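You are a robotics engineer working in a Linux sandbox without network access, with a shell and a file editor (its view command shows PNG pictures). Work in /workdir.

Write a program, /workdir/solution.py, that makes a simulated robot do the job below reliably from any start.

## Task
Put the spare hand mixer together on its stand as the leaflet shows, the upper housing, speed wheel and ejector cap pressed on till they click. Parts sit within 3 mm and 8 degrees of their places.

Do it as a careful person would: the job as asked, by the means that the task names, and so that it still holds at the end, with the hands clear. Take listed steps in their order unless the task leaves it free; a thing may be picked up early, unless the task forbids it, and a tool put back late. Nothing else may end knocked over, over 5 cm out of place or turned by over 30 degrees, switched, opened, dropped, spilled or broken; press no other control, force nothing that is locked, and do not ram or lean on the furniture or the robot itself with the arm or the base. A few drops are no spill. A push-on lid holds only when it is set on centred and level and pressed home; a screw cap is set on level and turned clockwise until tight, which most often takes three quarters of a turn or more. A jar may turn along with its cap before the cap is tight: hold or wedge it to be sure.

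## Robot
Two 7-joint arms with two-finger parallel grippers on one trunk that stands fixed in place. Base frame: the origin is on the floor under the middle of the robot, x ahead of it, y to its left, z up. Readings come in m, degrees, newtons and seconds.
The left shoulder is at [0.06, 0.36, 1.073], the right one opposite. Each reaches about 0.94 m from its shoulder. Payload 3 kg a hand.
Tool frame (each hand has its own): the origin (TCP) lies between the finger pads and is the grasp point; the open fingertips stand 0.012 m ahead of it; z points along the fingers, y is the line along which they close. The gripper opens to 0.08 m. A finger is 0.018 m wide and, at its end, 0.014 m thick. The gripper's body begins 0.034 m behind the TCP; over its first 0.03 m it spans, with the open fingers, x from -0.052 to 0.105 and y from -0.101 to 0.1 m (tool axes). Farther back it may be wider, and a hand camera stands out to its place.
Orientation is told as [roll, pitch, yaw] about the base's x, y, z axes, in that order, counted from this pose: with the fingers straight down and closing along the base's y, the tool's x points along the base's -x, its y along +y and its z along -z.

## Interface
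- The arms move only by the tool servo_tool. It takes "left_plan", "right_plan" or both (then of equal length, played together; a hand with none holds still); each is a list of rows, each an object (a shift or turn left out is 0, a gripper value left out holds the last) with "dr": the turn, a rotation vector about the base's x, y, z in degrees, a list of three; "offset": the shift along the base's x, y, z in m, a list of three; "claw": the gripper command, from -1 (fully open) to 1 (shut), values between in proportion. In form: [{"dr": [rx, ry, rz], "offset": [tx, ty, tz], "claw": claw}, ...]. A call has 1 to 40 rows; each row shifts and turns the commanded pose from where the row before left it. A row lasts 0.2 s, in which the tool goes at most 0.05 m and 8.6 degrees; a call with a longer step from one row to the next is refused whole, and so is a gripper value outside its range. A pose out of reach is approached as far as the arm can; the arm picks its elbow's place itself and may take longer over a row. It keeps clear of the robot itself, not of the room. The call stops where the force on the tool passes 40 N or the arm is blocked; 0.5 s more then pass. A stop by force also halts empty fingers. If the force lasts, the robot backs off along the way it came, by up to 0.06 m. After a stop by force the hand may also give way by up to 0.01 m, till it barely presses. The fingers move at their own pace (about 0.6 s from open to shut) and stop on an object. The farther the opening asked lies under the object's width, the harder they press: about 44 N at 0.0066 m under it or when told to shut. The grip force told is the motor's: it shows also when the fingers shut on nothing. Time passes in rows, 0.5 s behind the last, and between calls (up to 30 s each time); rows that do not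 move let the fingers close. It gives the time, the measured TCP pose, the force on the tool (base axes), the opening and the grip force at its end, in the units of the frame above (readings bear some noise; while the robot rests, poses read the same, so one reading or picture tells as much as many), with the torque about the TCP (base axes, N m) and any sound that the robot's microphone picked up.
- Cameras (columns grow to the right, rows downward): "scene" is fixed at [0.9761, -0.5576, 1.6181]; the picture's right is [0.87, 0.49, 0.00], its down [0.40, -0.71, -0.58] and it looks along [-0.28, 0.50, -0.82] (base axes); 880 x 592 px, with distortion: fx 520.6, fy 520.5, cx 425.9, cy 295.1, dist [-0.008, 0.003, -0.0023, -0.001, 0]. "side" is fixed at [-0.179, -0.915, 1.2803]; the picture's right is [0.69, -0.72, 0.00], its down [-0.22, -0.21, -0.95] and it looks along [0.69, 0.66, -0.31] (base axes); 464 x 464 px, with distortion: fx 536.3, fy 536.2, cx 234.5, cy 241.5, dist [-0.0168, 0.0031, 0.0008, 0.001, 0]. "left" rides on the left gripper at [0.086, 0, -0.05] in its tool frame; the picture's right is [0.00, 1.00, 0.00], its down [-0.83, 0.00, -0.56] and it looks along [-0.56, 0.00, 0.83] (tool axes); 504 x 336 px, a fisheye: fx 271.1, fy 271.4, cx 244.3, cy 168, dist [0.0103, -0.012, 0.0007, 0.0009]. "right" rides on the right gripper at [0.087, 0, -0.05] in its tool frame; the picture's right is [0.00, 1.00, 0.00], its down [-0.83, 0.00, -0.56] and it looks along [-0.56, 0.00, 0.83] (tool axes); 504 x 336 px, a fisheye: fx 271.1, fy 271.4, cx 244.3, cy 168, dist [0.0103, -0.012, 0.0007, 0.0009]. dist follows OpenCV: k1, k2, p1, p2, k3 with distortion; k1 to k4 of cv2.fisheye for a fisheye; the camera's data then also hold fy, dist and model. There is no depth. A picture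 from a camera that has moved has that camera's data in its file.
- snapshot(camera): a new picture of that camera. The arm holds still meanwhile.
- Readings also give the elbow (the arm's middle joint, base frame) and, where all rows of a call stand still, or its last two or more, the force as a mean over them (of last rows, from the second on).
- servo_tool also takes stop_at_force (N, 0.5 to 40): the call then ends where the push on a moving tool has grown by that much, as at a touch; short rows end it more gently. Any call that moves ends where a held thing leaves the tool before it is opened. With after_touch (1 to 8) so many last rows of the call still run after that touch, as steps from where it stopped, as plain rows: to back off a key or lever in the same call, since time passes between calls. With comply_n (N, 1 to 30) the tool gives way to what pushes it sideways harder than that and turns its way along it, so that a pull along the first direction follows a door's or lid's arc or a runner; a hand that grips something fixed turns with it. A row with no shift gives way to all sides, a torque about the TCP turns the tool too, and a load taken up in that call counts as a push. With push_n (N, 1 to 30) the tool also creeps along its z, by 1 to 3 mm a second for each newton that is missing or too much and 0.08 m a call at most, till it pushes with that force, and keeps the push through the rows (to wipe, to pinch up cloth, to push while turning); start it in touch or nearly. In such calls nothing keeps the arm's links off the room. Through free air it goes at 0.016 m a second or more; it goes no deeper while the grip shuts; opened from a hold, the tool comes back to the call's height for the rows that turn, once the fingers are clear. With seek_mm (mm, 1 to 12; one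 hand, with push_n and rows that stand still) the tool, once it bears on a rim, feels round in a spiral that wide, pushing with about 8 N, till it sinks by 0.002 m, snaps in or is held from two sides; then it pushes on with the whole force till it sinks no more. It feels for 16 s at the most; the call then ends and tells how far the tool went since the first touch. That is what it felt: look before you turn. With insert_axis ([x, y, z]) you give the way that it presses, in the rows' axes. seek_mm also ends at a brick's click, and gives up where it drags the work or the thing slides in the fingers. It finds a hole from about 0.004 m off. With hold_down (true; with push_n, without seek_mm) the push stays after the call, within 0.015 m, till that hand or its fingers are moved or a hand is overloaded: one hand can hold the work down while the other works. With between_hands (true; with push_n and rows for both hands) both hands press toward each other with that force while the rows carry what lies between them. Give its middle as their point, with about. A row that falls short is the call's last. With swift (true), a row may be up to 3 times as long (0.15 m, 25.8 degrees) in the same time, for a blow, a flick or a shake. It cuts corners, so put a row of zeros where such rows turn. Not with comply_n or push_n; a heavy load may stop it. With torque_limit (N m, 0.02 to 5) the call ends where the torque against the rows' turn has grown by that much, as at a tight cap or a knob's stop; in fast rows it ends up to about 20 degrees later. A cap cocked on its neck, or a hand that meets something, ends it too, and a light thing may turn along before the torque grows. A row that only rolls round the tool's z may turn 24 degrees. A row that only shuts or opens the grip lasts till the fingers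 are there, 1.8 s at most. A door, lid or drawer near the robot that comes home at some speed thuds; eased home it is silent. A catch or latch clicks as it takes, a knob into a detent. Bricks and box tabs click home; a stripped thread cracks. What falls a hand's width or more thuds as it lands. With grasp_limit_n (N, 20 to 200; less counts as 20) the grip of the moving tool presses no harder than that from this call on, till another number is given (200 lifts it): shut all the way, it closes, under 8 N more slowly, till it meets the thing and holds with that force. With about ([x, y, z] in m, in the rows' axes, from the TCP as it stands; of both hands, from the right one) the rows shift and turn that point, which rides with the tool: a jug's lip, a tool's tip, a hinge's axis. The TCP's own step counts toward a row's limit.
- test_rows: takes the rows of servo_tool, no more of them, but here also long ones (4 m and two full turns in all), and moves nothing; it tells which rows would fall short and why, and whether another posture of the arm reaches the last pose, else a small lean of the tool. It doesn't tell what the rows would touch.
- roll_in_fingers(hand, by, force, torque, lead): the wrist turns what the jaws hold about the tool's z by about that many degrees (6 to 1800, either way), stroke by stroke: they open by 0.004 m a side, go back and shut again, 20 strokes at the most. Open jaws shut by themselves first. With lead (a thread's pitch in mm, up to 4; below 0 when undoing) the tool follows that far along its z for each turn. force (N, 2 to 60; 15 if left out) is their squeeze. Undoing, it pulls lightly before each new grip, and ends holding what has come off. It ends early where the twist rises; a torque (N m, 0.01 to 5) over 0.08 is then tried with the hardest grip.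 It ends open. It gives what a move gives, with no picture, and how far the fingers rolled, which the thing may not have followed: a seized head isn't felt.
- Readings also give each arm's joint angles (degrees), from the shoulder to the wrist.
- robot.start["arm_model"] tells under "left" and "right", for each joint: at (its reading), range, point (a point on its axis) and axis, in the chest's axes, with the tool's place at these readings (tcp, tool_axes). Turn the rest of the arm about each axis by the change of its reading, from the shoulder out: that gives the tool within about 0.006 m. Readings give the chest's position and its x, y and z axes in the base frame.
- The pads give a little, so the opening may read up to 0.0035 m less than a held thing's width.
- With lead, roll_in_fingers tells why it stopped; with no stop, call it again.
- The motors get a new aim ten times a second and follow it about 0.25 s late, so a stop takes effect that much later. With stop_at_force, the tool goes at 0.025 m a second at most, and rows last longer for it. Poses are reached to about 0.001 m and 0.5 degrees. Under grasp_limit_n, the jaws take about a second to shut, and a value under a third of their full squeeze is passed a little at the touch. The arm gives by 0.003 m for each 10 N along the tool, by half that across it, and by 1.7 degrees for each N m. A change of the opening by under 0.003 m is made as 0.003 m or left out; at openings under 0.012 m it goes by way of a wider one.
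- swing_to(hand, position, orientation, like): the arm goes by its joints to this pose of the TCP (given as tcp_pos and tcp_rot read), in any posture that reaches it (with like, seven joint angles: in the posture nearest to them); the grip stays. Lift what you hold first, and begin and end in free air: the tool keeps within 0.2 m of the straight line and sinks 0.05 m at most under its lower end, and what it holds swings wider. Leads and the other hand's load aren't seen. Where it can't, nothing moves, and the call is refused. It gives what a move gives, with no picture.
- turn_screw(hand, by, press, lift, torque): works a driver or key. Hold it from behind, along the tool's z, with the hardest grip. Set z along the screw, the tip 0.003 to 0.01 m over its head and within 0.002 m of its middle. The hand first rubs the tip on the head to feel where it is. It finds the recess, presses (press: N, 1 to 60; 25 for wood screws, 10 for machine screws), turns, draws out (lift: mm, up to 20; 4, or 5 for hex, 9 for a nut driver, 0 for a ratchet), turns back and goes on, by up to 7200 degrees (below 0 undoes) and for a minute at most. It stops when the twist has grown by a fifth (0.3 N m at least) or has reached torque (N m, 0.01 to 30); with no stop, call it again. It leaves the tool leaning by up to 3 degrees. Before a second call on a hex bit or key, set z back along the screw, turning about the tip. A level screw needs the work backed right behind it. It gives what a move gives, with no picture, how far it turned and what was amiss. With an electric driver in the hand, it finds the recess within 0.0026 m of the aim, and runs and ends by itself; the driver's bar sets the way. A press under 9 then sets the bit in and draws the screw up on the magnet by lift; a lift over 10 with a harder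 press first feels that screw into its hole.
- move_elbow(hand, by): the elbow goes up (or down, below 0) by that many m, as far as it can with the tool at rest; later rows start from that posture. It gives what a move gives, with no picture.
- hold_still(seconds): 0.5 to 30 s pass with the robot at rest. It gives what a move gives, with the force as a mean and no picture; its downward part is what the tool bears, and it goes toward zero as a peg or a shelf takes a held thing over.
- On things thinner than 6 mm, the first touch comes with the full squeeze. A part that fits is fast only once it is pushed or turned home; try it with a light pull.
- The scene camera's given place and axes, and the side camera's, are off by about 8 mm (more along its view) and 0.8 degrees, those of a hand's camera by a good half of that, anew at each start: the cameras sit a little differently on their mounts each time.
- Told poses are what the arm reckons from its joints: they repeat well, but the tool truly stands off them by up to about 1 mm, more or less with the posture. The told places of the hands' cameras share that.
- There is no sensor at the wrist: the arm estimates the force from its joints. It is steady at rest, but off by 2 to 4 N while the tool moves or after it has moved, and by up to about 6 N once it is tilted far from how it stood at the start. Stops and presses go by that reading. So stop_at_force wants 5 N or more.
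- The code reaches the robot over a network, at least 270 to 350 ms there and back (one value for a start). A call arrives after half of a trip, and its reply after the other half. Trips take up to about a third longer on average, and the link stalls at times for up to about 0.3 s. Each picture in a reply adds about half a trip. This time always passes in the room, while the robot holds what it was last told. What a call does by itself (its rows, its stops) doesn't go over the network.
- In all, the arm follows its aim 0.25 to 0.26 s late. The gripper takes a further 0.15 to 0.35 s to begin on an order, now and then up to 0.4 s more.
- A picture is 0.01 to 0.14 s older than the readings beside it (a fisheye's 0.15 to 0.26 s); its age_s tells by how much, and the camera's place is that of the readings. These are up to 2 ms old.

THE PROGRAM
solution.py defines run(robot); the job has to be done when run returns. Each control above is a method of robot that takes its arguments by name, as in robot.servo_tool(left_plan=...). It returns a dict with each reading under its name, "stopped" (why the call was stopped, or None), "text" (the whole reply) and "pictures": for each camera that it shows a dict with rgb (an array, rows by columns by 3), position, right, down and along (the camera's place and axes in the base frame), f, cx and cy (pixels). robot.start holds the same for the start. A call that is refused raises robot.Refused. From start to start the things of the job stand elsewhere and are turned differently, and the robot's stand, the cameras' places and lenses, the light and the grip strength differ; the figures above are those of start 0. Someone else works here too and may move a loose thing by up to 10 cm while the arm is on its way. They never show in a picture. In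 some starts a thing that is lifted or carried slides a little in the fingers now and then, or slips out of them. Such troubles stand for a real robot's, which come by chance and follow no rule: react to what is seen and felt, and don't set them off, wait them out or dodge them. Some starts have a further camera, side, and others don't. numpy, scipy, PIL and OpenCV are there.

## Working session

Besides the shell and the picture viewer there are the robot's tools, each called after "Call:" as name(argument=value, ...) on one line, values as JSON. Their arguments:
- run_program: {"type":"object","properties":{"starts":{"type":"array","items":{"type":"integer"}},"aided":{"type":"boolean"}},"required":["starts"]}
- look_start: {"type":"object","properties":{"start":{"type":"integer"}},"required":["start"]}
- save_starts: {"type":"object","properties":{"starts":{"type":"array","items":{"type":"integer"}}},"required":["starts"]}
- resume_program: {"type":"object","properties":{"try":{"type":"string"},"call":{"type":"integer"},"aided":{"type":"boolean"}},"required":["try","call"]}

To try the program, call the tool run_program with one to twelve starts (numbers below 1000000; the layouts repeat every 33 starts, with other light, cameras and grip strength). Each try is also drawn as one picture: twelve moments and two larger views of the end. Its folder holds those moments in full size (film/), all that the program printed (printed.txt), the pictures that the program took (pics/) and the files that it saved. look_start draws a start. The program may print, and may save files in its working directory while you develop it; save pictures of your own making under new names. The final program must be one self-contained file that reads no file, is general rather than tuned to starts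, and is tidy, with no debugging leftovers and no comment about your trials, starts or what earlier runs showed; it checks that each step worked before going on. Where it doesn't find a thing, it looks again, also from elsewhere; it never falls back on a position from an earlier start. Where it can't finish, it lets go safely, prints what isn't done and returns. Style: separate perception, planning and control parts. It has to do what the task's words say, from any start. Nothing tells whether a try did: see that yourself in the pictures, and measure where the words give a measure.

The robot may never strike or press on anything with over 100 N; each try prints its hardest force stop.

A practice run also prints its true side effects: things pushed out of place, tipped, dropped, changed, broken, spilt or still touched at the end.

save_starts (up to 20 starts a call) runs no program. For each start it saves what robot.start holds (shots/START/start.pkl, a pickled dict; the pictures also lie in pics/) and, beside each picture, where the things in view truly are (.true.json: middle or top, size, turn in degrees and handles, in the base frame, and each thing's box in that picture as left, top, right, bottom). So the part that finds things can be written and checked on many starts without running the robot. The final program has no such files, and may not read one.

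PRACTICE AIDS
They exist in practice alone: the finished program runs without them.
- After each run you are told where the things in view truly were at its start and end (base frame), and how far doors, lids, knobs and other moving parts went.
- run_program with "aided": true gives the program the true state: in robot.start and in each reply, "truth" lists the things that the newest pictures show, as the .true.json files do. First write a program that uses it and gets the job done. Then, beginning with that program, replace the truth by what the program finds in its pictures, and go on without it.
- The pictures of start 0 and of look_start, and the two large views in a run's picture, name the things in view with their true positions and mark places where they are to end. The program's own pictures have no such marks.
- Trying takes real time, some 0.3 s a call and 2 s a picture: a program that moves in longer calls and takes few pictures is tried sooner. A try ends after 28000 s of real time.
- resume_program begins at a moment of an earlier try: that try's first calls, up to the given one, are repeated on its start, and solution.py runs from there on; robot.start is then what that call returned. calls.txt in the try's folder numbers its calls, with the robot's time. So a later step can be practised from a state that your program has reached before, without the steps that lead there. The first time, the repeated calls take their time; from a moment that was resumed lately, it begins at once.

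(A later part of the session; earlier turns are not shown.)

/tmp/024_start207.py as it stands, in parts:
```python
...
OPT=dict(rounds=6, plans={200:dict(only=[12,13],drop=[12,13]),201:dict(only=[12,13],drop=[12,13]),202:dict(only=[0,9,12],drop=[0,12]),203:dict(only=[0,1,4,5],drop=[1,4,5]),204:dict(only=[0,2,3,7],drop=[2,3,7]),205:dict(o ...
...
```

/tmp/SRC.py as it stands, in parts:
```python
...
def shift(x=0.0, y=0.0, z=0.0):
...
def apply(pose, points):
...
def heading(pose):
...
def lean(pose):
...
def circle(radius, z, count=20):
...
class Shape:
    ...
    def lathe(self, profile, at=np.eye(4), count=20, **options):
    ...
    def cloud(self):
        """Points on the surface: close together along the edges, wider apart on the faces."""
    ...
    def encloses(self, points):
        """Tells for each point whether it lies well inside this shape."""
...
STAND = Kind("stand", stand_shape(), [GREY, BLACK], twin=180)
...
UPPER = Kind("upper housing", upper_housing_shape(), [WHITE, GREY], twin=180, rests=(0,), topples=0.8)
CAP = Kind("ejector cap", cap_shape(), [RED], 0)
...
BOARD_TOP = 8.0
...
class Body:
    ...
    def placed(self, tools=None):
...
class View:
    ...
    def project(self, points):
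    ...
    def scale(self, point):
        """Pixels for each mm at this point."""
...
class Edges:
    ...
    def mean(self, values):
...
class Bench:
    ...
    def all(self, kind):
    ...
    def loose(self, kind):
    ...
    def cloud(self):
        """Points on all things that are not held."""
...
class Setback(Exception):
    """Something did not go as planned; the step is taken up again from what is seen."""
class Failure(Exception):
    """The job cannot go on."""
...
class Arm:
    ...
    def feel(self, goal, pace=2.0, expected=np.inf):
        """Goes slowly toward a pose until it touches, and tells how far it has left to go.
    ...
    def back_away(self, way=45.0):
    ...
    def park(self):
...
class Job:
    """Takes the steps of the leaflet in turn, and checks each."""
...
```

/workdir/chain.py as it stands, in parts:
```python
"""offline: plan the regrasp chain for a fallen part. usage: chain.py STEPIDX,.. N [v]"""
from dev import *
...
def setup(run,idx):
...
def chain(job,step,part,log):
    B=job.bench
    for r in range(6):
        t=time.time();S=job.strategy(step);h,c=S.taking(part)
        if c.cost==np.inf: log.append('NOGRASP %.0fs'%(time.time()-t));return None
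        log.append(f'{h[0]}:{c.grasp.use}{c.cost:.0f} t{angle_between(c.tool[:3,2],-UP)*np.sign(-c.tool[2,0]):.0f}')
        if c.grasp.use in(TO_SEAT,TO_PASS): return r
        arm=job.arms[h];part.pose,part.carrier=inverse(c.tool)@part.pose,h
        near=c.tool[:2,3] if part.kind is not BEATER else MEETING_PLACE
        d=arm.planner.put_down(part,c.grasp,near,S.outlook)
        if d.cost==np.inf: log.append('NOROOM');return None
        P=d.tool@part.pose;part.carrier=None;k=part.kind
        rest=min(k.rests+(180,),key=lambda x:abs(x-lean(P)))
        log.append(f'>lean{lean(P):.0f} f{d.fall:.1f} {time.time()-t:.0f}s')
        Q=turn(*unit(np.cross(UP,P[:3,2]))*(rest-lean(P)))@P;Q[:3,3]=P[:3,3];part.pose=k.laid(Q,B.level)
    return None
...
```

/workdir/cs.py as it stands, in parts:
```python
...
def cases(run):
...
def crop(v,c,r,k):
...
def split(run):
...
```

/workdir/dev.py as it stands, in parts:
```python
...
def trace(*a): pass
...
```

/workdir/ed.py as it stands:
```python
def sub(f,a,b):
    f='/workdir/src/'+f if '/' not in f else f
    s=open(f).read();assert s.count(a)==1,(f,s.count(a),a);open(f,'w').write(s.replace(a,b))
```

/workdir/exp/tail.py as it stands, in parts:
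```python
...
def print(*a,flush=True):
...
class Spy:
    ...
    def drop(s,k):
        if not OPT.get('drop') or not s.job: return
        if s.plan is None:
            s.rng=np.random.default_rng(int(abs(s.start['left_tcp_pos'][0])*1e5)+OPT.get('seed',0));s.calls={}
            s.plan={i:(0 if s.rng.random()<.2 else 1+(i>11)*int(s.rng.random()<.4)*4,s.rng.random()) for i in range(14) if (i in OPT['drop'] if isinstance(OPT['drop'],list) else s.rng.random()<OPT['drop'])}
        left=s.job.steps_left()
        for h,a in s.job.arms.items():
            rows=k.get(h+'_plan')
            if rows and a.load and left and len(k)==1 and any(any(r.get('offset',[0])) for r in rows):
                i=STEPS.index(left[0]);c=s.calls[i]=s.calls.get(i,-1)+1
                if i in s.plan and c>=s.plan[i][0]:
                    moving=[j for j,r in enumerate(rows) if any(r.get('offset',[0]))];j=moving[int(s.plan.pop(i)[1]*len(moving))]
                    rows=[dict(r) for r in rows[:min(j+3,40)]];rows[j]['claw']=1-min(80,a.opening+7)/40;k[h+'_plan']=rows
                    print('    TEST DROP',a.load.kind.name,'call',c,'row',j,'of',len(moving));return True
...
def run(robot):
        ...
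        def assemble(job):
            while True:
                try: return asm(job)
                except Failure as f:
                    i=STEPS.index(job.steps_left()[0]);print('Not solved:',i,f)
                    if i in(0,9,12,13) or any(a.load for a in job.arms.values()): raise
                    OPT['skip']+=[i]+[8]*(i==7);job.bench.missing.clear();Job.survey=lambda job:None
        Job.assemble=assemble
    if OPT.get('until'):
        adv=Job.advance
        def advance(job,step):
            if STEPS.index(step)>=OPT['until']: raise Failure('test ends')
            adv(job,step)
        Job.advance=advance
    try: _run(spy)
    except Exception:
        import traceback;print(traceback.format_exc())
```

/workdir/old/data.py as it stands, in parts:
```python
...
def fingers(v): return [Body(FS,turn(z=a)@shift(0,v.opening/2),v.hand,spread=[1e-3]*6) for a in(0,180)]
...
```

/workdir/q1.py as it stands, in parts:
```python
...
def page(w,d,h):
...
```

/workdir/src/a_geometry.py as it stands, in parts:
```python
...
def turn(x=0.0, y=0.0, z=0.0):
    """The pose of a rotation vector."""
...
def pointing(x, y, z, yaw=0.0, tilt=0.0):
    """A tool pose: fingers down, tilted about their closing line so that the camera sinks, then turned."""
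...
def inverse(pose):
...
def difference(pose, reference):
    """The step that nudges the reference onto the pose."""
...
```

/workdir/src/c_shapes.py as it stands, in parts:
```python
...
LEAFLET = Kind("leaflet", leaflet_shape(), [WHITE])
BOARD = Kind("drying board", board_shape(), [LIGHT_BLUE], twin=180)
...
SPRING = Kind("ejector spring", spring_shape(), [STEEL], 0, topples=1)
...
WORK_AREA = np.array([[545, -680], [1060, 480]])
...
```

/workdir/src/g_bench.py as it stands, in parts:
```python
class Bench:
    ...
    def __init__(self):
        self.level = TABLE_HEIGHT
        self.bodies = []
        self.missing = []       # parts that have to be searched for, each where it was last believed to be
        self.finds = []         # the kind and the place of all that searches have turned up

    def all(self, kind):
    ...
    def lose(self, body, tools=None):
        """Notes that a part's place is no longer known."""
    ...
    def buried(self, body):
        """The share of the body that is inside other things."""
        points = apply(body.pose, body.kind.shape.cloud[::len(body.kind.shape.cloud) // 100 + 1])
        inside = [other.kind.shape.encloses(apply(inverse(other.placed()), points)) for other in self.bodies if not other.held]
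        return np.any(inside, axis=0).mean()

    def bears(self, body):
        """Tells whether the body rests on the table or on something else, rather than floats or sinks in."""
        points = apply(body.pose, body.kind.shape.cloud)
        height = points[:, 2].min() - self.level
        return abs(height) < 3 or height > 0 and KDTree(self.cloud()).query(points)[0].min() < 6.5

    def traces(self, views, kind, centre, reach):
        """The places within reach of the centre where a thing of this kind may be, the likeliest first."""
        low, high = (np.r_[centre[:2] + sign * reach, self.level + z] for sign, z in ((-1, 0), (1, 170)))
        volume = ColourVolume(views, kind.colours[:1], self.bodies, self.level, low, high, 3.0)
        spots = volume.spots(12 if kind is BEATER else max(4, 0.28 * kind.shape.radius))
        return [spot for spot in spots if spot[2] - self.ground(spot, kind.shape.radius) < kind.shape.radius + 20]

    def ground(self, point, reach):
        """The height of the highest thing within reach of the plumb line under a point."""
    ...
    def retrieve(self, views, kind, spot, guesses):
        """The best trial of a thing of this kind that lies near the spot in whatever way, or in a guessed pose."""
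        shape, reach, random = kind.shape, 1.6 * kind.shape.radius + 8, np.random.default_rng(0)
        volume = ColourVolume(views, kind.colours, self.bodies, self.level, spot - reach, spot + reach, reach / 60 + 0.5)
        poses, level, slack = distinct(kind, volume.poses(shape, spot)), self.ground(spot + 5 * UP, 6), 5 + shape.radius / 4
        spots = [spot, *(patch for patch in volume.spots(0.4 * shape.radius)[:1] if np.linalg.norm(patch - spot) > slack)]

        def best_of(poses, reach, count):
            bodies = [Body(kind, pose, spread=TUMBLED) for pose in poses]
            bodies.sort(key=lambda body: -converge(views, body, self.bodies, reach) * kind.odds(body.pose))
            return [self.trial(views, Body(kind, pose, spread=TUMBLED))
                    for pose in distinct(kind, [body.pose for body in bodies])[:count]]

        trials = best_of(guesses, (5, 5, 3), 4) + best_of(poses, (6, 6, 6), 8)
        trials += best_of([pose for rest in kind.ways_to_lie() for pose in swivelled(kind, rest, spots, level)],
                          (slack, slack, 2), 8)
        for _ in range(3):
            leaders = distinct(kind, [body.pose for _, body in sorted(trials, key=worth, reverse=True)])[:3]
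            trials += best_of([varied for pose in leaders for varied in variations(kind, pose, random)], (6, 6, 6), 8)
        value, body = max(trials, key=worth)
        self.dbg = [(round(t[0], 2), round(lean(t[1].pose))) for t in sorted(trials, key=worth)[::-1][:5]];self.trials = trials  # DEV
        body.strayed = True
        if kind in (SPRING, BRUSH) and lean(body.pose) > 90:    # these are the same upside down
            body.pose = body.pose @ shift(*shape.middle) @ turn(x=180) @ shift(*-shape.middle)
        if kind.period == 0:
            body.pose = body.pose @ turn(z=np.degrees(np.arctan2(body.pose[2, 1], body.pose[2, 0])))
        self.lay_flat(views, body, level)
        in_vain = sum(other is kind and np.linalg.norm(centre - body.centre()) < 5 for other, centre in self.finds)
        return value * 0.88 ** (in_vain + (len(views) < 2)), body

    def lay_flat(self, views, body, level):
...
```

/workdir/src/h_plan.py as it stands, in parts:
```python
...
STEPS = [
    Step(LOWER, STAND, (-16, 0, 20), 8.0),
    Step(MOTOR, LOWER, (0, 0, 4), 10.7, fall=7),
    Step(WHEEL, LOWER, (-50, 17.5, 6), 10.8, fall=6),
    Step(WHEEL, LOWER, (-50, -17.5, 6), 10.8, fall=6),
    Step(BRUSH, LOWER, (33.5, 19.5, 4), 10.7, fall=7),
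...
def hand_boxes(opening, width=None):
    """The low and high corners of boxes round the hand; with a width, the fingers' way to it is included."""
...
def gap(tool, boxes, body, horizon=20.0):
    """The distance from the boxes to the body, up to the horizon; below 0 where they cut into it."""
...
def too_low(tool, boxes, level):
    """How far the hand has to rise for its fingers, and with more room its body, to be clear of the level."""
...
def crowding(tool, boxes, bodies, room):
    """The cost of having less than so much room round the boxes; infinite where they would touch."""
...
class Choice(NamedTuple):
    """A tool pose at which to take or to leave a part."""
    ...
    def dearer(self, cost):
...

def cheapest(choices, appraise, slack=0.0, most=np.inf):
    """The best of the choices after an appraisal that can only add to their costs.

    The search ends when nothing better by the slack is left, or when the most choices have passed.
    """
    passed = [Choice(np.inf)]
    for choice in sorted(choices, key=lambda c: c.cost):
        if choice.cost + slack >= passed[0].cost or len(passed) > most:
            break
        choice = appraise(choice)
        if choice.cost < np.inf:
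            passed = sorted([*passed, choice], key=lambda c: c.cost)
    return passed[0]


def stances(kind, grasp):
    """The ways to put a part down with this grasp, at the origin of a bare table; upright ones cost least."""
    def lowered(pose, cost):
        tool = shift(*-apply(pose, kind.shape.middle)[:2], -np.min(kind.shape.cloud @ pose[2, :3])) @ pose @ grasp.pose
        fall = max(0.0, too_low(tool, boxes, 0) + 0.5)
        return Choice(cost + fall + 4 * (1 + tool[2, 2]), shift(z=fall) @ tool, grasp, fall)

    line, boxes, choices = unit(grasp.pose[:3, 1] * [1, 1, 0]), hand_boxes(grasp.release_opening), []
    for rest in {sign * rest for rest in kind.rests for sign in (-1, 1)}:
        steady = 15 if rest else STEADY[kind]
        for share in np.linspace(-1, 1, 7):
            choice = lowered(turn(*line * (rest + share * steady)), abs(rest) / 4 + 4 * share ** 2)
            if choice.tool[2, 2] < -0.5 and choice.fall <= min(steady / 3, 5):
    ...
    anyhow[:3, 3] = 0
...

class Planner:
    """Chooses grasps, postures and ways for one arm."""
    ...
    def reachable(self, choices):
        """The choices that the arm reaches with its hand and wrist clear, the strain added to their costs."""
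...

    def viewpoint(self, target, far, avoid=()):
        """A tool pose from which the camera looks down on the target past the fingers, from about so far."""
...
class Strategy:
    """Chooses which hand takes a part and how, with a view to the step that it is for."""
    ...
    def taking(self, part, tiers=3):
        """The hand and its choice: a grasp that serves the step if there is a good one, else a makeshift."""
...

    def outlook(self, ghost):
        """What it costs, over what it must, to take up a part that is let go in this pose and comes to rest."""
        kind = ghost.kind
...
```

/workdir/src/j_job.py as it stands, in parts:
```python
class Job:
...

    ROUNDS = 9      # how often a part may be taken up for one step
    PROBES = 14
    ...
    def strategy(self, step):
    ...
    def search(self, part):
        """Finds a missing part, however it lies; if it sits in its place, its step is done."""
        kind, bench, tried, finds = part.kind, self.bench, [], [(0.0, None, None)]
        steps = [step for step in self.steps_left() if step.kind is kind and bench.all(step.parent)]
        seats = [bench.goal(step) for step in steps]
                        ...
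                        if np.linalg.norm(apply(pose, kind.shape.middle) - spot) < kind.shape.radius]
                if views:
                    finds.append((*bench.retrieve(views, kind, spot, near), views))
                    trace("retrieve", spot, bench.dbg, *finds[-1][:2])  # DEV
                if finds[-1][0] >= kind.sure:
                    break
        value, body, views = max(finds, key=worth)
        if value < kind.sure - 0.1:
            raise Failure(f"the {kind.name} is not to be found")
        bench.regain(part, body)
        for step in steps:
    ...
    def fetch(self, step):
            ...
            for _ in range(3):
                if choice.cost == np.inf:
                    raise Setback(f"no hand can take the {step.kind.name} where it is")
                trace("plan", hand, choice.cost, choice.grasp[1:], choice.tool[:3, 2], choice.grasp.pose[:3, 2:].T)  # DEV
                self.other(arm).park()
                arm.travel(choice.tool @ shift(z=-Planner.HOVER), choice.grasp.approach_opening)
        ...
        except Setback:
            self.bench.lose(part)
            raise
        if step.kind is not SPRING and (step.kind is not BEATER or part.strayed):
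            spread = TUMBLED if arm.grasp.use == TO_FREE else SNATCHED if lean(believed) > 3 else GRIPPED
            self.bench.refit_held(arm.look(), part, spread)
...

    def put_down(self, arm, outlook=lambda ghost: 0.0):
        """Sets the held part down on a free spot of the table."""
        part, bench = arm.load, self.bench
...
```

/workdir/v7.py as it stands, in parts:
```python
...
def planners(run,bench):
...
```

```bash
cd /workdir && export OMP_NUM_THREADS=1 OPENBLAS_NUM_THREADS=1 && grep -n "def board_shape" -A12 src/c_shapes.py; cat > w7.py <<'E'
from v7 import *
run='027_start354';split(run)
c=[c for c in cases(run) if c['f']=='retrieve' and c['n'][-1]>=250][0]
bench,V,A=setup(c);B=bench.all(BOARD)[0]
ims=[]
for v in V:
    p=np.array([764.3,250,755]);im=crop(v,p,55,400);R=int(55*v.scale(p));ctr=v.project(p[None])[0].round()
    pts=v.project(apply(B.placed(),BOARD.shape.cloud[BOARD.shape.cloud[:,2]>10]))
    for q in ((ctr+R-pts)*200/R-0.5*200/R): cv2.circle(im,(int(q[0]),int(q[1])),1,(255,0,0),-1)
    ims.append(im)
cv2.imwrite('view/w4.png',np.hstack(ims)[...,::-1])
E
python w7.py
```

```text
16:def board_shape():
17-    shape = Shape(2.5).box(220, 130, 0, 7.5, fillet=1, crease=0)
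18-    for x in (-70, 10):
19-        shape.lathe([(7, 7.5), (7, 33.3)], shift(x, 35.5)).outline(circle(7, 7.5), shift(x, 35.5))
20-    for x in (-25, 35):
21-        shape.lathe([(7, 7.5), (7, 18)], shift(x, -40), crease=0, rim=0)
22-    return shape
23-
24-
25-def lower_housing_shape():
26-    wall = [(89.5, 38.5, 0), (92.3, 41.2, 3), (92.3, 41.2, 27.6), (88.6, 37.7, 27.9), (88.6, 37.7, 31.5),
27-            (87.9, 36.5, 33.8), (86, 34.9, 33.8), (86, 34.9, 26), (89, 38, 24), (89, 38, 4)]
28-    shape = Shape(2.0).loft([oval(*level) for level in wall], caps=(True, False))
```

View /workdir/view/w4.png

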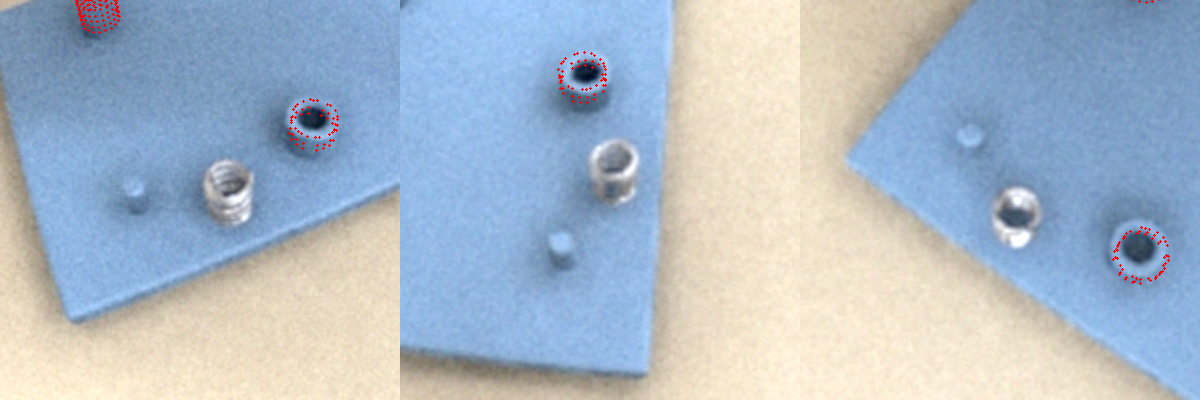

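```bash
cd /workdir && export OMP_NUM_THREADS=1 OPENBLAS_NUM_THREADS=1 && python - <<'E'
from ed import sub
sub('c_shapes.py','''        shape.lathe([(7, 7.5), (7, 18)], shift(x, -40), crease=0, rim=0)
    return shape
''','''        shape.lathe([(7, 7.5), (7, 18)], shift(x, -40), crease=0, rim=0)
    return shape.lathe([(3.4, 7.5), (3.4, 21)], shift(-80, -40), crease=0, rim=0)
''')
E
sed -i 's/p=np.array(\[764.3,250,755\]);im=crop(v,p,55,400);R=int(55\*/p=np.array([765,262,755]);im=crop(v,p,30,400);R=int(30*/' w7.py; python w7.py
```

```text
(no output)
```

View /workdir/view/w4.png

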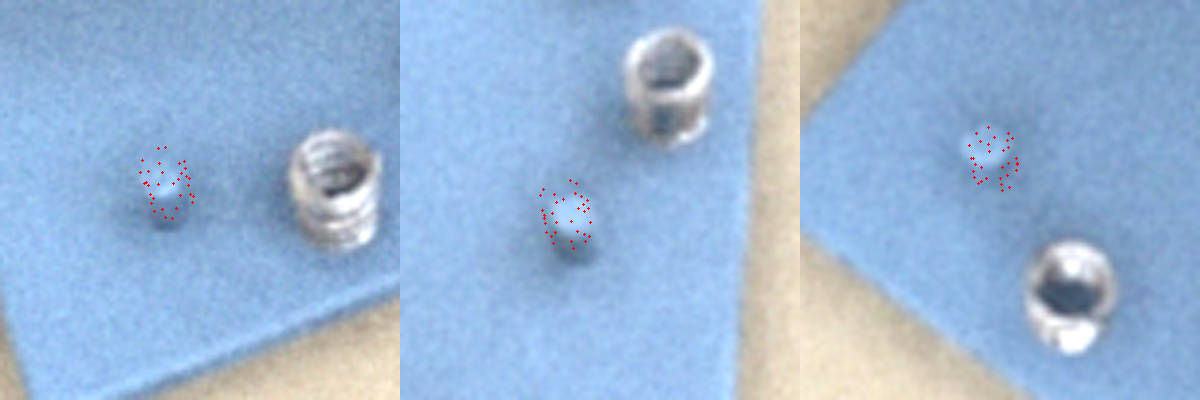

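```bash
cd /workdir && export OMP_NUM_THREADS=1 OPENBLAS_NUM_THREADS=1 && python - <<'E'
from ed import sub
sub('c_shapes.py','[(3.4, 7.5), (3.4, 21)]','[(3, 7.5), (3, 19)]')
sub('g_bench.py','''        self.finds = []         # the kind and the place of all that searches have turned up
''','''        self.finds = []         # the kind and the place of all that searches have turned up since the last grip
''')
sub('g_bench.py','''        in_vain = sum(other is kind and np.linalg.norm(centre - body.centre()) < 5 for other, centre in self.finds)
        return value * 0.88 ** (in_vain + (len(views) < 2)), body
''','''        return value * (0.88 if len(views) < 2 else 1), body

    def trust(self, body):
        """A factor on a find's worth, which falls with each time that the like was found there in vain."""
        near = 0.5 * body.kind.shape.radius + 12
        in_vain = sum(kind is body.kind and np.linalg.norm(centre - body.centre()) < near for kind, centre in self.finds)
        return 0.88 ** in_vain ** 2
''')
sub('g_bench.py','''        return [spot for spot in spots if spot[2] - self.ground(spot, kind.shape.radius) < kind.shape.radius + 20]
''','''        pages = [KDTree(apply(leaflet.pose, LEAFLET.shape.cloud)) for leaflet in self.all(LEAFLET)]
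        return [spot for spot in spots if spot[2] - self.ground(spot, kind.shape.radius) < kind.shape.radius + 20
                and all(page.query(spot)[0] > 25 for page in pages)]
''')
sub('j_job.py','''        kind, bench, tried, finds = part.kind, self.bench, [], [(0.0, None, None)]
''','''        kind, bench, tried, finds = part.kind, self.bench, [], []
''')
sub('j_job.py','''                if views:
                    finds.append((*bench.retrieve(views, kind, spot, near), views))
                    trace("retrieve", spot, bench.dbg, *finds[-1][:2])  # DEV
                if finds[-1][0] >= kind.sure:
                    break
        value, body, views = max(finds, key=worth)
        if value < kind.sure - 0.1:
            raise Failure(f"the {kind.name} is not to be found")
''','''                value, body = bench.retrieve(views, kind, spot, near) if views else (0.0, None)
                trace("retrieve", spot, value, body)  # DEV
                if value > kind.sure - 0.1:
                    finds.append((value * bench.trust(body), body, views))
                    if finds[-1][0] >= kind.sure:
                        break
        if not finds:
            raise Failure(f"the {kind.name} is not to be found")
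        _, body, views = max(finds, key=worth)
''')
sub('j_job.py','''                if choice.cost == np.inf:
                    raise Setback(f"no hand can take the {step.kind.name} where it is")
''','''                if choice.cost == np.inf:
                    self.shove(part, strategy)
                    raise Setback(f"no hand could take the {step.kind.name} where it was")
''')
sub('j_job.py','''            self.bench.lose(part)
            raise
        if step.kind is not SPRING''','''            self.bench.lose(part)
            raise
        self.bench.finds.clear()
        if step.kind is not SPRING''')
sub('j_job.py','''    def put_down(self, arm, outlook=lambda ghost: 0.0):
''','''    def shove(self, part, strategy):
        """Pushes a part that no hand can take a little way over the table, if there is a way to."""
        hand, shove = strategy.shoving(part)
        trace("shove", hand, shove and (shove.cost, shove.start[:3, 2:].T, shove.end[:3, 3]))  # DEV
        if shove:
            arm = self.arms[hand]
            self.other(arm).park()
            arm.travel(shove.start @ shift(z=-Planner.HOVER), opening=0)
            if arm.feel(shove.start, 4, 2.5) < 2.5:
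                arm.feel(shove.end, 4)
                part.pose = shove.outcome
                trace("  shoved", part, difference(arm.pose, shove.end))  # DEV
            arm.back_away()

    def put_down(self, arm, outlook=lambda ghost: 0.0):
''')
sub('j_job.py','ROUNDS = 9      # how often a part may be taken up for one step','ROUNDS = 14     # how often one step may be begun')
sub('h_plan.py','abs(rest) / 4 + 4 * share ** 2)','abs(rest) / 4 + (10 if rest else 4) * share ** 2)')
sub('h_plan.py','''def cheapest(choices''','''class Shove(NamedTuple):
    """A push with shut fingers."""
    cost: float
    start: np.ndarray       # the tool's poses
    end: np.ndarray
    outcome: np.ndarray     # the pose that the part is likely to have then


def cheapest(choices''')
sub('h_plan.py','''    def viewpoint(self, target''','''    def shoves(self, part, run_up=25.0, stroke=55.0):
        """The pushes that the arm can give a part on the table, through its middle or near an end."""
        cloud, centre, boxes = apply(part.pose, part.kind.shape.cloud), part.centre(), hand_boxes(0)
        gyration, others = np.var(cloud[:, :2], axis=0).sum(), self.others(part)

        def crowded(choice):
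            start = shift(*-travel) @ choice.tool
            if min(gap(start @ shift(z=-back), boxes, part) for back in (0, 20)) < 2:
                return Choice(np.inf)
            return choice.dearer(sum(crowding(shift(*share * travel) @ start @ shift(z=-back), boxes, others, 6)
                                     for share in (0, 0.5, 1) for back in (0, self.HOVER)))

        for angle, lane in product(range(0, 360, 30), (0, -0.75, 0.75)):
            way, side = turn(z=angle)[:3, :2].T
            levers, travel = (cloud - centre) @ side, (run_up + stroke) * way
            index = np.argmin(cloud @ way + 1000 * (np.abs(levers - lane * np.abs(levers).max()) > 8))
            slide = stroke / (1 + levers[index] ** 2 / gyration)
            swivel = turn(z=-np.degrees(slide * levers[index] / gyration))
            outcome = shift(*centre + slide * way) @ swivel @ shift(*-centre) @ part.pose
            if self.bench.has_room(part, outcome):
                tools = [pointing(*cloud[index] - run_up * way, *angles) for angles in product(range(0, 360, 30), (0, -25, 25))]
                floors = np.maximum(cloud[index, 2] - [9, 3], self.bench.level + 1)
                starts = self.reachable(Choice(floor - floors[0], shift(z=too_low(tool, boxes, floor)) @ tool)
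                                        for tool in tools for floor in set(floors))
                best = cheapest(self.reachable(start._replace(tool=shift(*travel) @ start.tool) for start in starts), crowded, 5)
                if best.cost < np.inf:
                    yield Shove(best.cost, shift(*-travel) @ best.tool, best.tool, outcome)

    def viewpoint(self, target''')
sub('h_plan.py','''    def outlook(self, ghost):
''','''    def shoving(self, part):
        """The hand and the push after which a part is likely to be easiest to take, or at least nearer and freer."""
        found, options = part.pose, []
        for hand, shove in [(hand, shove) for hand, planner in self.planners.items() for shove in planner.shoves(part)]:
            part.pose = shove.outcome
            cost = min(self.taking(part, 2)[1].cost, 100) + abs(part.centre()[0] - 650) / 10
            options.append((hand, shove._replace(cost=shove.cost / 3 + cost)))
        part.pose = found
        return min(options, key=lambda option: option[1].cost, default=(None, None))

    def outlook(self, ghost):
''')
sub('g_bench.py','''        inside = [other.kind.shape.encloses(apply(inverse(other.placed()), points)) for other in self.bodies if not other.held]
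        return np.any(inside, axis=0).mean()
''','''        inside = [other.kind.shape.encloses(apply(inverse(other.placed()), points))
                  for other in self.bodies if other is not body and not other.held]
        return np.any(inside, axis=0).mean()

    def has_room(self, part, pose):
        """Tells whether a part on the table can slide to a pose without running into anything."""
        here, there = (apply(place, part.kind.shape.cloud) for place in (part.pose, pose))
        others = np.concatenate([apply(body.placed(), body.kind.shape.cloud) for body in self.bodies if body is not part])
        tree = KDTree(others[others[:, 2] > here[:, 2].min() + 3])
        gaps = [tree.query(here + share * (there - here), distance_upper_bound=6)[0].min() for share in (0, 0.3, 0.65, 1)]
        return (here[:, 2].min() < self.level + 25 and there[:, 0].min() > WORK_AREA[0, 0] + 25
                and min(gaps[1:]) >= min(gaps[0], 5))
''')
E
grep -n "def pointing" -A5 src/a_geometry.py; sed -n 1,30p dev.py | cut -c1-200
cat > w8.py <<'E'
from v7 import *
run,n0,idx='027_start361',777,13
c=[c for c in cases(run) if c['f']=='retrieve' and c['n'][-1]>=n0][0]
bench,V,A=setup(c);val,part=bench.retrieve(V,*A);bench.bodies.append(part)
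S=Strategy(bench,planners(run,bench),STEPS[idx]);t=time.time()
for h,P in S.planners.items():
    for s in P.shoves(part): print(h,round(s.cost),s.start[:3,3],s.end[:3,3],apply(s.outcome,part.kind.shape.middle))
print(time.time()-t)
h,s=S.shoving(part);print(h,s,time.time()-t)
E
python w8.py
```

```text
40:def pointing(x, y, z, yaw=0.0, tilt=0.0):
41-    """A tool pose: fingers down, tilted about their closing line so that the camera sinks, then turned."""
42-    return shift(x, y, z) @ turn(z=yaw) @ turn(y=-tilt) @ FINGERS_DOWN
43-
44-
45-def inverse(pose):
"""development helpers"""
import glob,types,sys,pickle,json,cv2,time,numpy as np
from tools_v import *
np.set_printoptions(suppress=True,precision=2,linewidth=200,legacy='1.25')
def source(): return ''.join(open(f).read() for f in sorted(glob.glob('/workdir/src/*.py')))
open('/tmp/SRC.py','w').write(source())
exec(compile(source(),'/tmp/SRC.py','exec'),globals())
KIND={'mixer stand':STAND,'drying board':BOARD,'lower mixer housing':LOWER,'upper mixer housing':UPPER,'mixer motor':MOTOR,'worm wheel':WHEEL,'brush holder':BRUSH,'speed switch':SWITCH,'ejector yoke':
def tpose(t): return shift(t['centre'][0]*1000,t['centre'][1]*1000,t['foot_top_z'][0]*1000)@turn(z=t['yaw'])@shift(3*(t['name']=='mixer motor'))
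def tb(t): b=Body(KIND[t['name']],tpose(t));b.tilt=t.get('tilt',0);return b
def tbs(T): return [tb(t) for t in T or [] if t['name'] in KIND]
def rd_pose(r,h):
    T=shift(*np.array(r[h+'_tcp_pos'])*1000);T[:3,:3]=Rotation.from_euler('xyz',r[h+'_tcp_rot'],degrees=True).as_matrix()@np.diag([-1,1,-1]);return T
def rd_tools(r): return {h:rd_pose(r,h) for h in('left','right')}
def start_view(s,h):
    S=load(s) if isinstance(s,int) else s;p=S['pictures'][h]
    if h in('scene','side'): return View(p,Camera(p),rd_tools(S))
    v=View(p,Camera(p,h,rd_pose(S,h)),rd_tools(S),80);v.learn_table();find_mount(v);return v
def run_views(run,s):
    C={h:start_view(s,h).camera for h in('left','right','scene')};V=[]
    for p in pics(run):
        h=p['cam'];v=View(p,C[h],rd_tools(p['read']),p['read'].get(h+'_gripper_width',0)*1000);v.truth=tbs(p['truth']);v.tag=p.get('tag');V.append(v)
    return V
def overlay(v,bodies,k=3,others=(),pad=12,flip=True):
    im=up(bright(v.smooth,0.8),k).copy();allp=[]
    for b in bodies:
        e=Edges(v,b,list(others)+list(bodies)).match(2);allp.append(e.pixels)
        for p,f,t in zip(e.pixels,e.found,e.trust):
            c=(0,255,0) if abs(f)<0.7 and t>.3 else (255,0,0) if t>.3 else (0,0,255)
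            cv2.circle(im,tuple(np.round(((p+.5)*k-.5)*4).astype(int)),3 if k<2.5 else 4,c,-1,cv2.LINE_AA,2)
2.921976089477539
None None 5.444479703903198
```

```bash
cd /workdir && export OMP_NUM_THREADS=1 OPENBLAS_NUM_THREADS=1 && cat > w9.py <<'E'
from v7 import *
run,n0,idx='027_start361',777,13
c=[c for c in cases(run) if c['f']=='retrieve' and c['n'][-1]>=n0][0]
bench,V,A=setup(c);val,part=bench.retrieve(V,*A);bench.bodies.append(part)
P=planners(run,bench)['left']
hr=bench.has_room;rc=P.reachable
def h(p,o):
    r=hr(p,o);print('\n',apply(o,p.kind.shape.middle).round(),round(heading(o@turn(y=-90))),r,end=' ');return True
def r(C):
    C=list(C);R=rc(C);print(len(C),len(R),C[0].tool[:3,3].round() if C else '',end=' ');return R
bench.has_room=h;P.reachable=r
for s in P.shoves(part): print('OK',round(s.cost),end='')
E
python w9.py
```

```text
 [912.  56. 756.] -8 True 72 44 [762.  58. 760.] 44 8 [842.  58. 760.] 
 [908.  56. 756.] 19 True 72 8 [835.  45. 771.] 8 0 [915.  45. 774.] 
 [909.  56. 756.] -22 False 72 10 [837.  65. 761.] 10 0 [917.  65. 764.] 
 [903.  82. 756.] -17 False 72 14 [818.  41. 759.] 14 0 [887.  81. 762.] 
 [890.  75. 756.] 36 True 72 0 [853.  24. 778.] 0 0  
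 [883.  71. 756.] -44 True 72 40 [766.  43. 758.] 40 12 [835.  83. 758.] 
 [883. 102. 756.] -18 False 72 10 [835.  32. 766.] 10 6 [875. 101. 769.] 
 [870.  79. 756.] 39 False 72 0 [877.  12. 775.] 0 0  
 [866.  72. 756.] -41 False 72 16 [782.  34. 759.] 16 14 [822. 103. 762.] 
 [857. 109. 756.] 11 True 72 0 [863.  18. 767.] 0 0  
 [857.  79. 756.] 38 True 72 0 [902.  10. 775.] 0 0  
 [857.  78. 756.] -43 True 72 14 [811.  30. 760.] 14 12 [811. 110. 763.] 
 [830. 102. 756.] 11 True 72 0 [888.  15. 776.] 0 0  
 [847.  74. 756.] 38 False 72 0 [933.  21. 774.] 0 0  
 [844.  78. 756.] -44 False 72 10 [824.  33. 760.] 10 8 [784. 102. 763.] 
 [811.  82. 756.] 12 False 72 0 [927.  23. 774.] 0 0  
 [829.  72. 756.] 38 False 72 0 [948.  39. 776.] 0 0  
 [823.  75. 756.] -39 True 72 8 [833.  42. 760.] 8 8 [764.  82. 763.] 
 [802.  56. 756.] -7 True 72 0 [952.  53. 775.] 0 0  
 [805.  56. 756.] 15 False 72 0 [948.  64. 769.] 0 0  
 [805.  56. 756.] -20 True 72 0 [949.  47. 778.] 0 0  
 [811.  29. 756.] -18 True 72 0 [924.  86. 762.] 0 0  
 [824.  36. 756.] 36 False 72 12 [836.  73. 759.] 12 12 [767.  33. 762.] 
 [825.  37. 756.] -41 False 72 0 [945.  76. 769.] 0 0  
 [830.   9. 756.] -16 True 72 0 [886.  93. 760.] 0 0  
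 [844.  34. 756.] 39 True 72 12 [824.  82. 760.] 12 12 [784.  13. 763.] 
 [844.  33. 756.] -44 False 72 0 [925.  92. 759.] 0 0  
 [857.   3. 756.] -18 True 72 6 [865.  92. 761.] 6 0 [865.  12. 764.] 
 [857.  40. 756.] 35 True 72 38 [797.  86. 754.] 38 12 [797.   6. 754.] 
 [857.  33. 756.] -43 False 72 0 [902.  98. 762.] 0 0  
 [884.  10. 756.] 12 True 72 12 [835.  80. 767.] 12 0 [875.  11. 769.] 
 [866.  40. 756.] 37 True 72 38 [780.  83. 758.] 38 8 [820.  14. 758.] 
 [870.  33. 756.] -44 False 72 0 [879.  96. 761.] 0 0  
 [903.  29. 756.] 13 True 72 14 [815.  71. 759.] 14 0 [884.  31. 762.] 
 [887.  39. 756.] 38 False 72 42 [766.  74. 754.] 42 8 [835.  34. 754.] 
 [891.  36. 756.] -40 False 72 7 [855.  85. 761.] 7 0 [924.  45. 764.] 
```

```bash
cd /workdir && export OMP_NUM_THREADS=1 OPENBLAS_NUM_THREADS=1 && cat > w9.py <<'E'
from v7 import *
run,n0,idx='027_start361',777,13
c=[c for c in cases(run) if c['f']=='retrieve' and c['n'][-1]>=n0][0]
bench,V,A=setup(c);val,part=bench.retrieve(V,*A);bench.bodies.append(part)
P=planners(run,bench)['left'];boxes=hand_boxes(0)
print([(b.kind.name,b.centre().round()) for b in bench.bodies if b.kind in(BOARD,STAND,UPPER,CAP)])
for x,y in ((811,30),(792,33),(792,113),(797,86),(797,40)):
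    out=[]
    for yaw,tilt,roll in product(range(0,360,30),(0,-25,25,40),(0,-17,17)):
        t=pointing(x,y,760,yaw,tilt)@turn(x=roll);t=shift(z=too_low(t,boxes,742))@t
        if P.reachable([Choice(0,t)]): out.append((*min((round(gap(t,boxes,b),1),b.kind.name) for b in P.others(part)),yaw,tilt,roll,round(t[2,3])))
    print(x,y,len(out),sorted(out)[::-1][:4])
E
python w9.py
```

```text
[('stand', array([ 765., -106.,  763.])), ('drying board', array([862., 166., 757.])), ('ejector cap', array([765., -32., 891.])), ('upper housing', array([765., -88., 839.]))]
811 30 20 [(6.7, 'drying board', 300, 40, 17, 781), (5.3, 'drying board', 270, 40, -17, 781), (-6.8, 'drying board', 270, 40, 0, 773), (-7.1, 'upper housing', 300, 40, 0, 773)]
792 33 22 [(10.8, 'stand', 300, 40, 17, 781), (8.1, 'stand', 270, 40, -17, 781), (2.5, 'upper housing', 330, 40, 17, 781), (1.9, 'stand', 300, 40, 0, 773)]
792 113 34 [(17.9, 'drying board', 300, 40, -17, 781), (16.9, 'drying board', 0, 40, 17, 781), (15.0, 'drying board', 330, 40, 17, 781), (13.4, 'drying board', 300, 40, 17, 781)]
797 86 34 [(19.4, 'drying board', 300, 40, -17, 781), (10.4, 'drying board', 300, 40, 17, 781), (10.4, 'drying board', 300, 40, 0, 773), (7.8, 'drying board', 270, 40, -17, 781)]
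797 40 22 [(14.8, 'drying board', 300, 40, 17, 781), (10.1, 'drying board', 270, 40, -17, 781), (5.4, 'upper housing', 300, 40, 0, 773), (4.7, 'drying board', 270, 25, 0, 758)]
```

```bash
cd /workdir && export OMP_NUM_THREADS=1 OPENBLAS_NUM_THREADS=1 && python - <<'E'
import re
s=open('src/h_plan.py').read()
a=s.index('    def shoves(');b=s.index('    def viewpoint(')
s=s[:a]+'''    def shoves(self, part, stroke=55.0):
        """The pushes that the arm can give a part on the table, through its middle or near an end."""
        cloud, centre, boxes = apply(part.pose, part.kind.shape.cloud), part.centre(), hand_boxes(0)
        gyration, others = np.var(cloud[:, :2], axis=0).sum(), self.others(part)
        postures = [pointing(0, 0, 0, *angles) for angles in product(range(0, 360, 30), (0, -25, 25))]

        def crowded(choice):
            start = inverse(travel) @ choice.tool
            if min(gap(start @ shift(z=-back), boxes, part) for back in (0, 20)) < 2:
                return Choice(np.inf)
            return choice.dearer(sum(crowding(tool @ shift(z=-back), boxes, others, 6) for back in (0, self.HOVER)
                                     for tool in (start, (start + choice.tool) / 2, choice.tool)))

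        for angle, lane in product(range(0, 360, 30), (0, -0.85, 0.85)):
            way, side = turn(z=angle)[:3, :2].T
            levers, travel = (cloud - centre) @ side, shift(*(stroke + 10) * way)
            first = np.argmin(cloud @ way + 1000 * (np.abs(levers - lane * np.abs(levers).max()) > 8))
            slide = stroke / (1 + levers[first] ** 2 / gyration)
            swivel = turn(z=-np.degrees(slide * levers[first] / gyration))
            outcome = shift(*centre + slide * way) @ swivel @ shift(*-centre) @ part.pose
            if not self.bench.has_room(part, outcome):
                continue
            starts = []
            for posture, run_up, depth in product(postures, (16, 28), (9, 2)):
                tool = shift(*cloud[first] - run_up * way) @ posture
                floor = max(cloud[first, 2] - depth, self.bench.level + 1)
                starts.append(Choice(10 / depth, shift(z=too_low(tool, boxes, floor)) @ tool))
            ends = self.reachable(start._replace(tool=travel @ start.tool) for start in self.reachable(starts))
            best = cheapest(ends, crowded, 5)
            if best.cost < np.inf:
                yield Shove(best.cost, inverse(travel) @ best.tool, best.tool, outcome)

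'''+s[b:]
open('src/h_plan.py','w').write(s)
s=open('chain.py').read()
s=s.replace('''        if c.cost==np.inf: log.append('NOGRASP %.0fs'%(time.time()-t));return None
''','''        if c.cost==np.inf:
            h,sh=S.shoving(part);log.append('NOGRASP %.0fs'%(time.time()-t))
            if not sh: return None
            log.append(f'shove{sh.cost:.0f} d{(apply(sh.outcome,part.kind.shape.middle)-part.centre())[:2].round()} a{heading(sh.outcome@inverse(part.pose)):.0f}');part.pose=sh.outcome;continue
''')
open('chain.py','w').write(s)
E
python w8.py | cut -c1-120 | head -20; (timeout 500 python chain.py 9 4 0 > /tmp/c0.txt &  timeout 500 python chain.py 9 4 1 > /tmp/c1.txt; wait; cat /tmp/c0.txt /tmp/c1.txt | grep NOG| cut -c14-220)
```

```text
3.3405144214630127
None None 6.565852403640747
 lean113 w1 [ 795. -391.] => 3 NOGRASP 21s shove117 d[-19. -11.] a24 NOGRASP 18s shove115 d[-23.   0.] a24 r:free52 t-36 >lean33 f0.0 1s r:seat0 t0
 lean113 w2 [ 821. -401.] => 4 NOGRASP 13s shove121 d[-15. -26.] a25 NOGRASP 16s shove119 d[-18. -10.] a24 NOGRASP 20s shove50 d[-21. -12.] a25 r:move33 t-25 >lean33 f0.0 1s r:seat6 t-22
 lean113 w2 [ 867. -344.] => 3 NOGRASP 12s shove125 d[-10. -18.] a24 NOGRASP 12s shove124 d[-18. -11.] a24 r:free48 t-31 >lean33 f0.0 2s r:seat3 t-0
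 lean113 w2 [ 896. -366.] => 2 NOGRASP 8s shove126 d[-12.  21.] a-25 r:free46 t31 >lean33 f0.0 1s r:seat0 t0
 lean113 w1 [ 826. -352.] => 3 NOGRASP 8s shove121 d[-21. -12.] a25 NOGRASP 13s shove51 d[-11. -20.] a24 r:move32 t-33 >lean22 f0.0 1s r:seat0 t-0
 lean113 w1 [ 848. -252.] => None NOGRASP 7s shove126 d[ 20. -11.] a24 NOGRASP 10s shove125 d[-11.  19.] a-24 NOGRASP 6s shove127 d[ 20. -11.] a24 NOGRASP 6s shove126 d[-11.  19.] a-24 NOGRASP 5s shove128 d[
 lean113 w2 [ 856. -400.] => None NOGRASP 9s shove124 d[-10. -18.] a24 r:free93 t-25 >lean95 f0.0 1s NOGRASP 46s shove101 d[27. 47.] a6 NOGRASP 72s shove101 d[ 0. 55.] a4 NOGRASP 59s shove101 d[ 0. 46.] a19 
 lean113 w2 [ 852. -339.] => 3 NOGRASP 10s shove124 d[-11.  19.] a-24 NOGRASP 10s shove123 d[-20.  12.] a-25 r:free52 t36 >lean33 f0.0 2s r:seat0 t0
```

```bash
cd /workdir && export OMP_NUM_THREADS=1 OPENBLAS_NUM_THREADS=1 && python - <<'E'
from ed import sub
sub('h_plan.py','''            for posture, run_up, depth in product(postures, (16, 28), (9, 2)):
                tool = shift(*cloud[first] - run_up * way) @ posture
                floor = max(cloud[first, 2] - depth, self.bench.level + 1)
                starts.append(Choice(10 / depth, shift(z=too_low(tool, boxes, floor)) @ tool))
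''','''            for posture, run_up, ground in product(postures, (16, 28), (0.5, BOARD_TOP)):
                tool = shift(*cloud[first] - run_up * way) @ posture
                floor = max(cloud[first, 2] - 9, self.bench.level + ground)
                if floor < cloud[first, 2]:
                    starts.append(Choice(ground / 2, shift(z=too_low(tool, boxes, floor)) @ tool))
''')
sub('h_plan.py','(0, -0.85, 0.85))','(0, -0.5, 0.5, -0.85, 0.85))')
sub('h_plan.py','def shoves(self, part, stroke=55.0):','def shoves(self, part):')
sub('h_plan.py','''        gyration, others = np.var(cloud[:, :2], axis=0).sum(), self.others(part)
''','''        gyration, others = np.var(cloud[:, :2], axis=0).sum(), self.others(part)
        stroke = max(40, 0.75 * part.kind.shape.radius)
''')
E
python w8.py | cut -c1-120 | head -20; (timeout 560 python chain.py 9 4 0 > /tmp/c0.txt &  timeout 560 python chain.py 9 4 1 > /tmp/c1.txt; wait; cat /tmp/c0.txt /tmp/c1.txt | grep NOG| cut -c14-220)
```

```text
left 13 [799.42  39.03 763.93] [799.42 102.16 763.93] [856.98  71.87 755.81]
7.099898099899292
left Shove(cost=124.86590805792532, start=array([[  0.  ,   1.  ,  -0.  , 799.42],
       [  0.91,  -0.  ,  -0.42,  39.03],
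       [ -0.42,   0.  ,  -0.91, 763.93],
       [  0.  ,   0.  ,   0.  ,   1.  ]]), end=array([[  0.  ,   1.  ,  -0.  , 799.42],
       [  0.91,  -0.  ,  -0.42, 102.16],
       [ -0.42,   0.  ,  -0.91, 763.93],
       [  0.  ,   0.  ,   0.  ,   1.  ]]), outcome=array([[  0.61,   0.19,   0.77, 802.47],
       [  0.66,   0.41,  -0.63, 116.17],
       [ -0.43,   0.89,   0.13, 746.64],
       [  0.  ,   0.  ,   0.  ,   1.  ]])) 14.845598459243774
 lean113 w1 [ 795. -391.] => 2 NOGRASP 26s shove52 d[-27.  16.] a-35 r:move35 t25 >lean33 f0.0 1s r:seat0 t0
 lean113 w2 [ 821. -401.] => 3 NOGRASP 14s shove119 d[-27. -16.] a35 NOGRASP 23s shove52 d[-15. -26.] a35 r:move35 t-25 >lean33 f0.0 1s r:seat6 t-22
 lean113 w2 [ 867. -344.] => 3 NOGRASP 15s shove125 d[-15. -26.] a35 NOGRASP 12s shove55 d[-17. -29.] a36 r:move32 t-33 >lean22 f0.0 1s r:seat3 t0
 lean113 w2 [ 896. -366.] => 2 NOGRASP 9s shove60 d[-17.  30.] a-36 r:move35 t33 >lean22 f0.0 0s r:seat0 t0
 lean113 w1 [ 826. -352.] => 2 NOGRASP 11s shove55 d[-30. -17.] a36 r:move36 t-25 >lean33 f0.0 1s r:seat0 t-0
 lean113 w1 [ 848. -252.] => None NOGRASP 9s shove127 d[ 28. -16.] a35 NOGRASP 12s shove125 d[-17.  30.] a-36 NOGRASP 7s shove128 d[ 29. -16.] a35 NOGRASP 6s shove126 d[-17.  30.] a-36 NOGRASP 6s shove129 d[
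 lean113 w2 [ 856. -400.] => 2 NOGRASP 9s shove123 d[-15. -26.] a35 r:free50 t-36 >lean33 f0.0 1s r:seat6 t-30
 lean113 w2 [ 852. -339.] => 3 NOGRASP 14s shove123 d[-16.  28.] a-35 NOGRASP 7s shove53 d[-27.  16.] a-35 r:move32 t33 >lean22 f0.0 1s r:seat0 t0
```

```bash
cd /workdir && export OMP_NUM_THREADS=1 OPENBLAS_NUM_THREADS=1 && (timeout 570 python chain.py 12 14 0 > /tmp/c0.txt &  timeout 570 python chain.py 2,6,7,8,10,11 3 1 > /tmp/c1.txt; wait; cat /tmp/c0.txt /tmp/c1.txt | wc -l; cat /tmp/c0.txt /tmp/c1.txt | grep "NOG\|None"| cut -c1-220)
```

```text
64
beater lean82 w0 [894. 295.] => None NOGRASP 7s
beater lean82 w0 [969. 175.] => None NOGRASP 8s
worm wheel lean49 w1 [856. -43.] => None NOGRASP 18s
worm wheel lean115 w2 [910.  33.] => None NOGRASP 7s
speed switch lean90 w1 [ 753. -316.] => 2 NOGRASP 28s shove42 d[-23.  -0.] a-74 r:move35 t26 >lean5 f0.7 1s r:seat6 t-0
speed switch lean90 w1 [ 765. -370.] => 2 NOGRASP 24s shove44 d[-17. -29.] a-54 r:move35 t26 >lean5 f0.7 1s r:seat6 t-0
```

```bash
cd /workdir && python - <<'E'
s=open('exp/tail.py').read()
s=s.replace("    if OPT.get('until'):\n","""    if OPT.get('shove'):
        fe=Job.fetch;done=set()
        def fetch(job,step):
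            for p in job.bench.loose(step.kind):
                if p.strayed and lean(p.pose)>20 and step not in done:
                    done.add(step);job.shove(p,job.strategy(step));job.bench.lose(p);raise Setback('test shove')
            return fe(job,step)
        Job.fetch=fetch
    if OPT.get('until'):
""")
s=s.replace("j=moving[int(s.plan.pop(i)[1]*len(moving))]","j=moving[int(OPT.get('row',s.plan.pop(i)[1])*len(moving))]")
open('exp/tail.py','w').write(s)
E
mkdir -p old/v28 && cp src/*.py old/v28/; ./mk "shove=1,only=[0,9],drop=[9],row=.25,plans={365:dict(row=.35),366:dict(row=.2),367:dict(row=.3),368:dict(only=[0,1,2,6],drop=[1,2,6],row=.4),369:dict(only=[0,1,4,6],drop=[1,4,6],row=.4),370:dict(only=[0,9,10,11,12],drop=[10,11,12],row=.5),371:dict(only=[0,9,10,11,12],drop=[10,11,12],row=.35)}"
```

```text
(no output)
```

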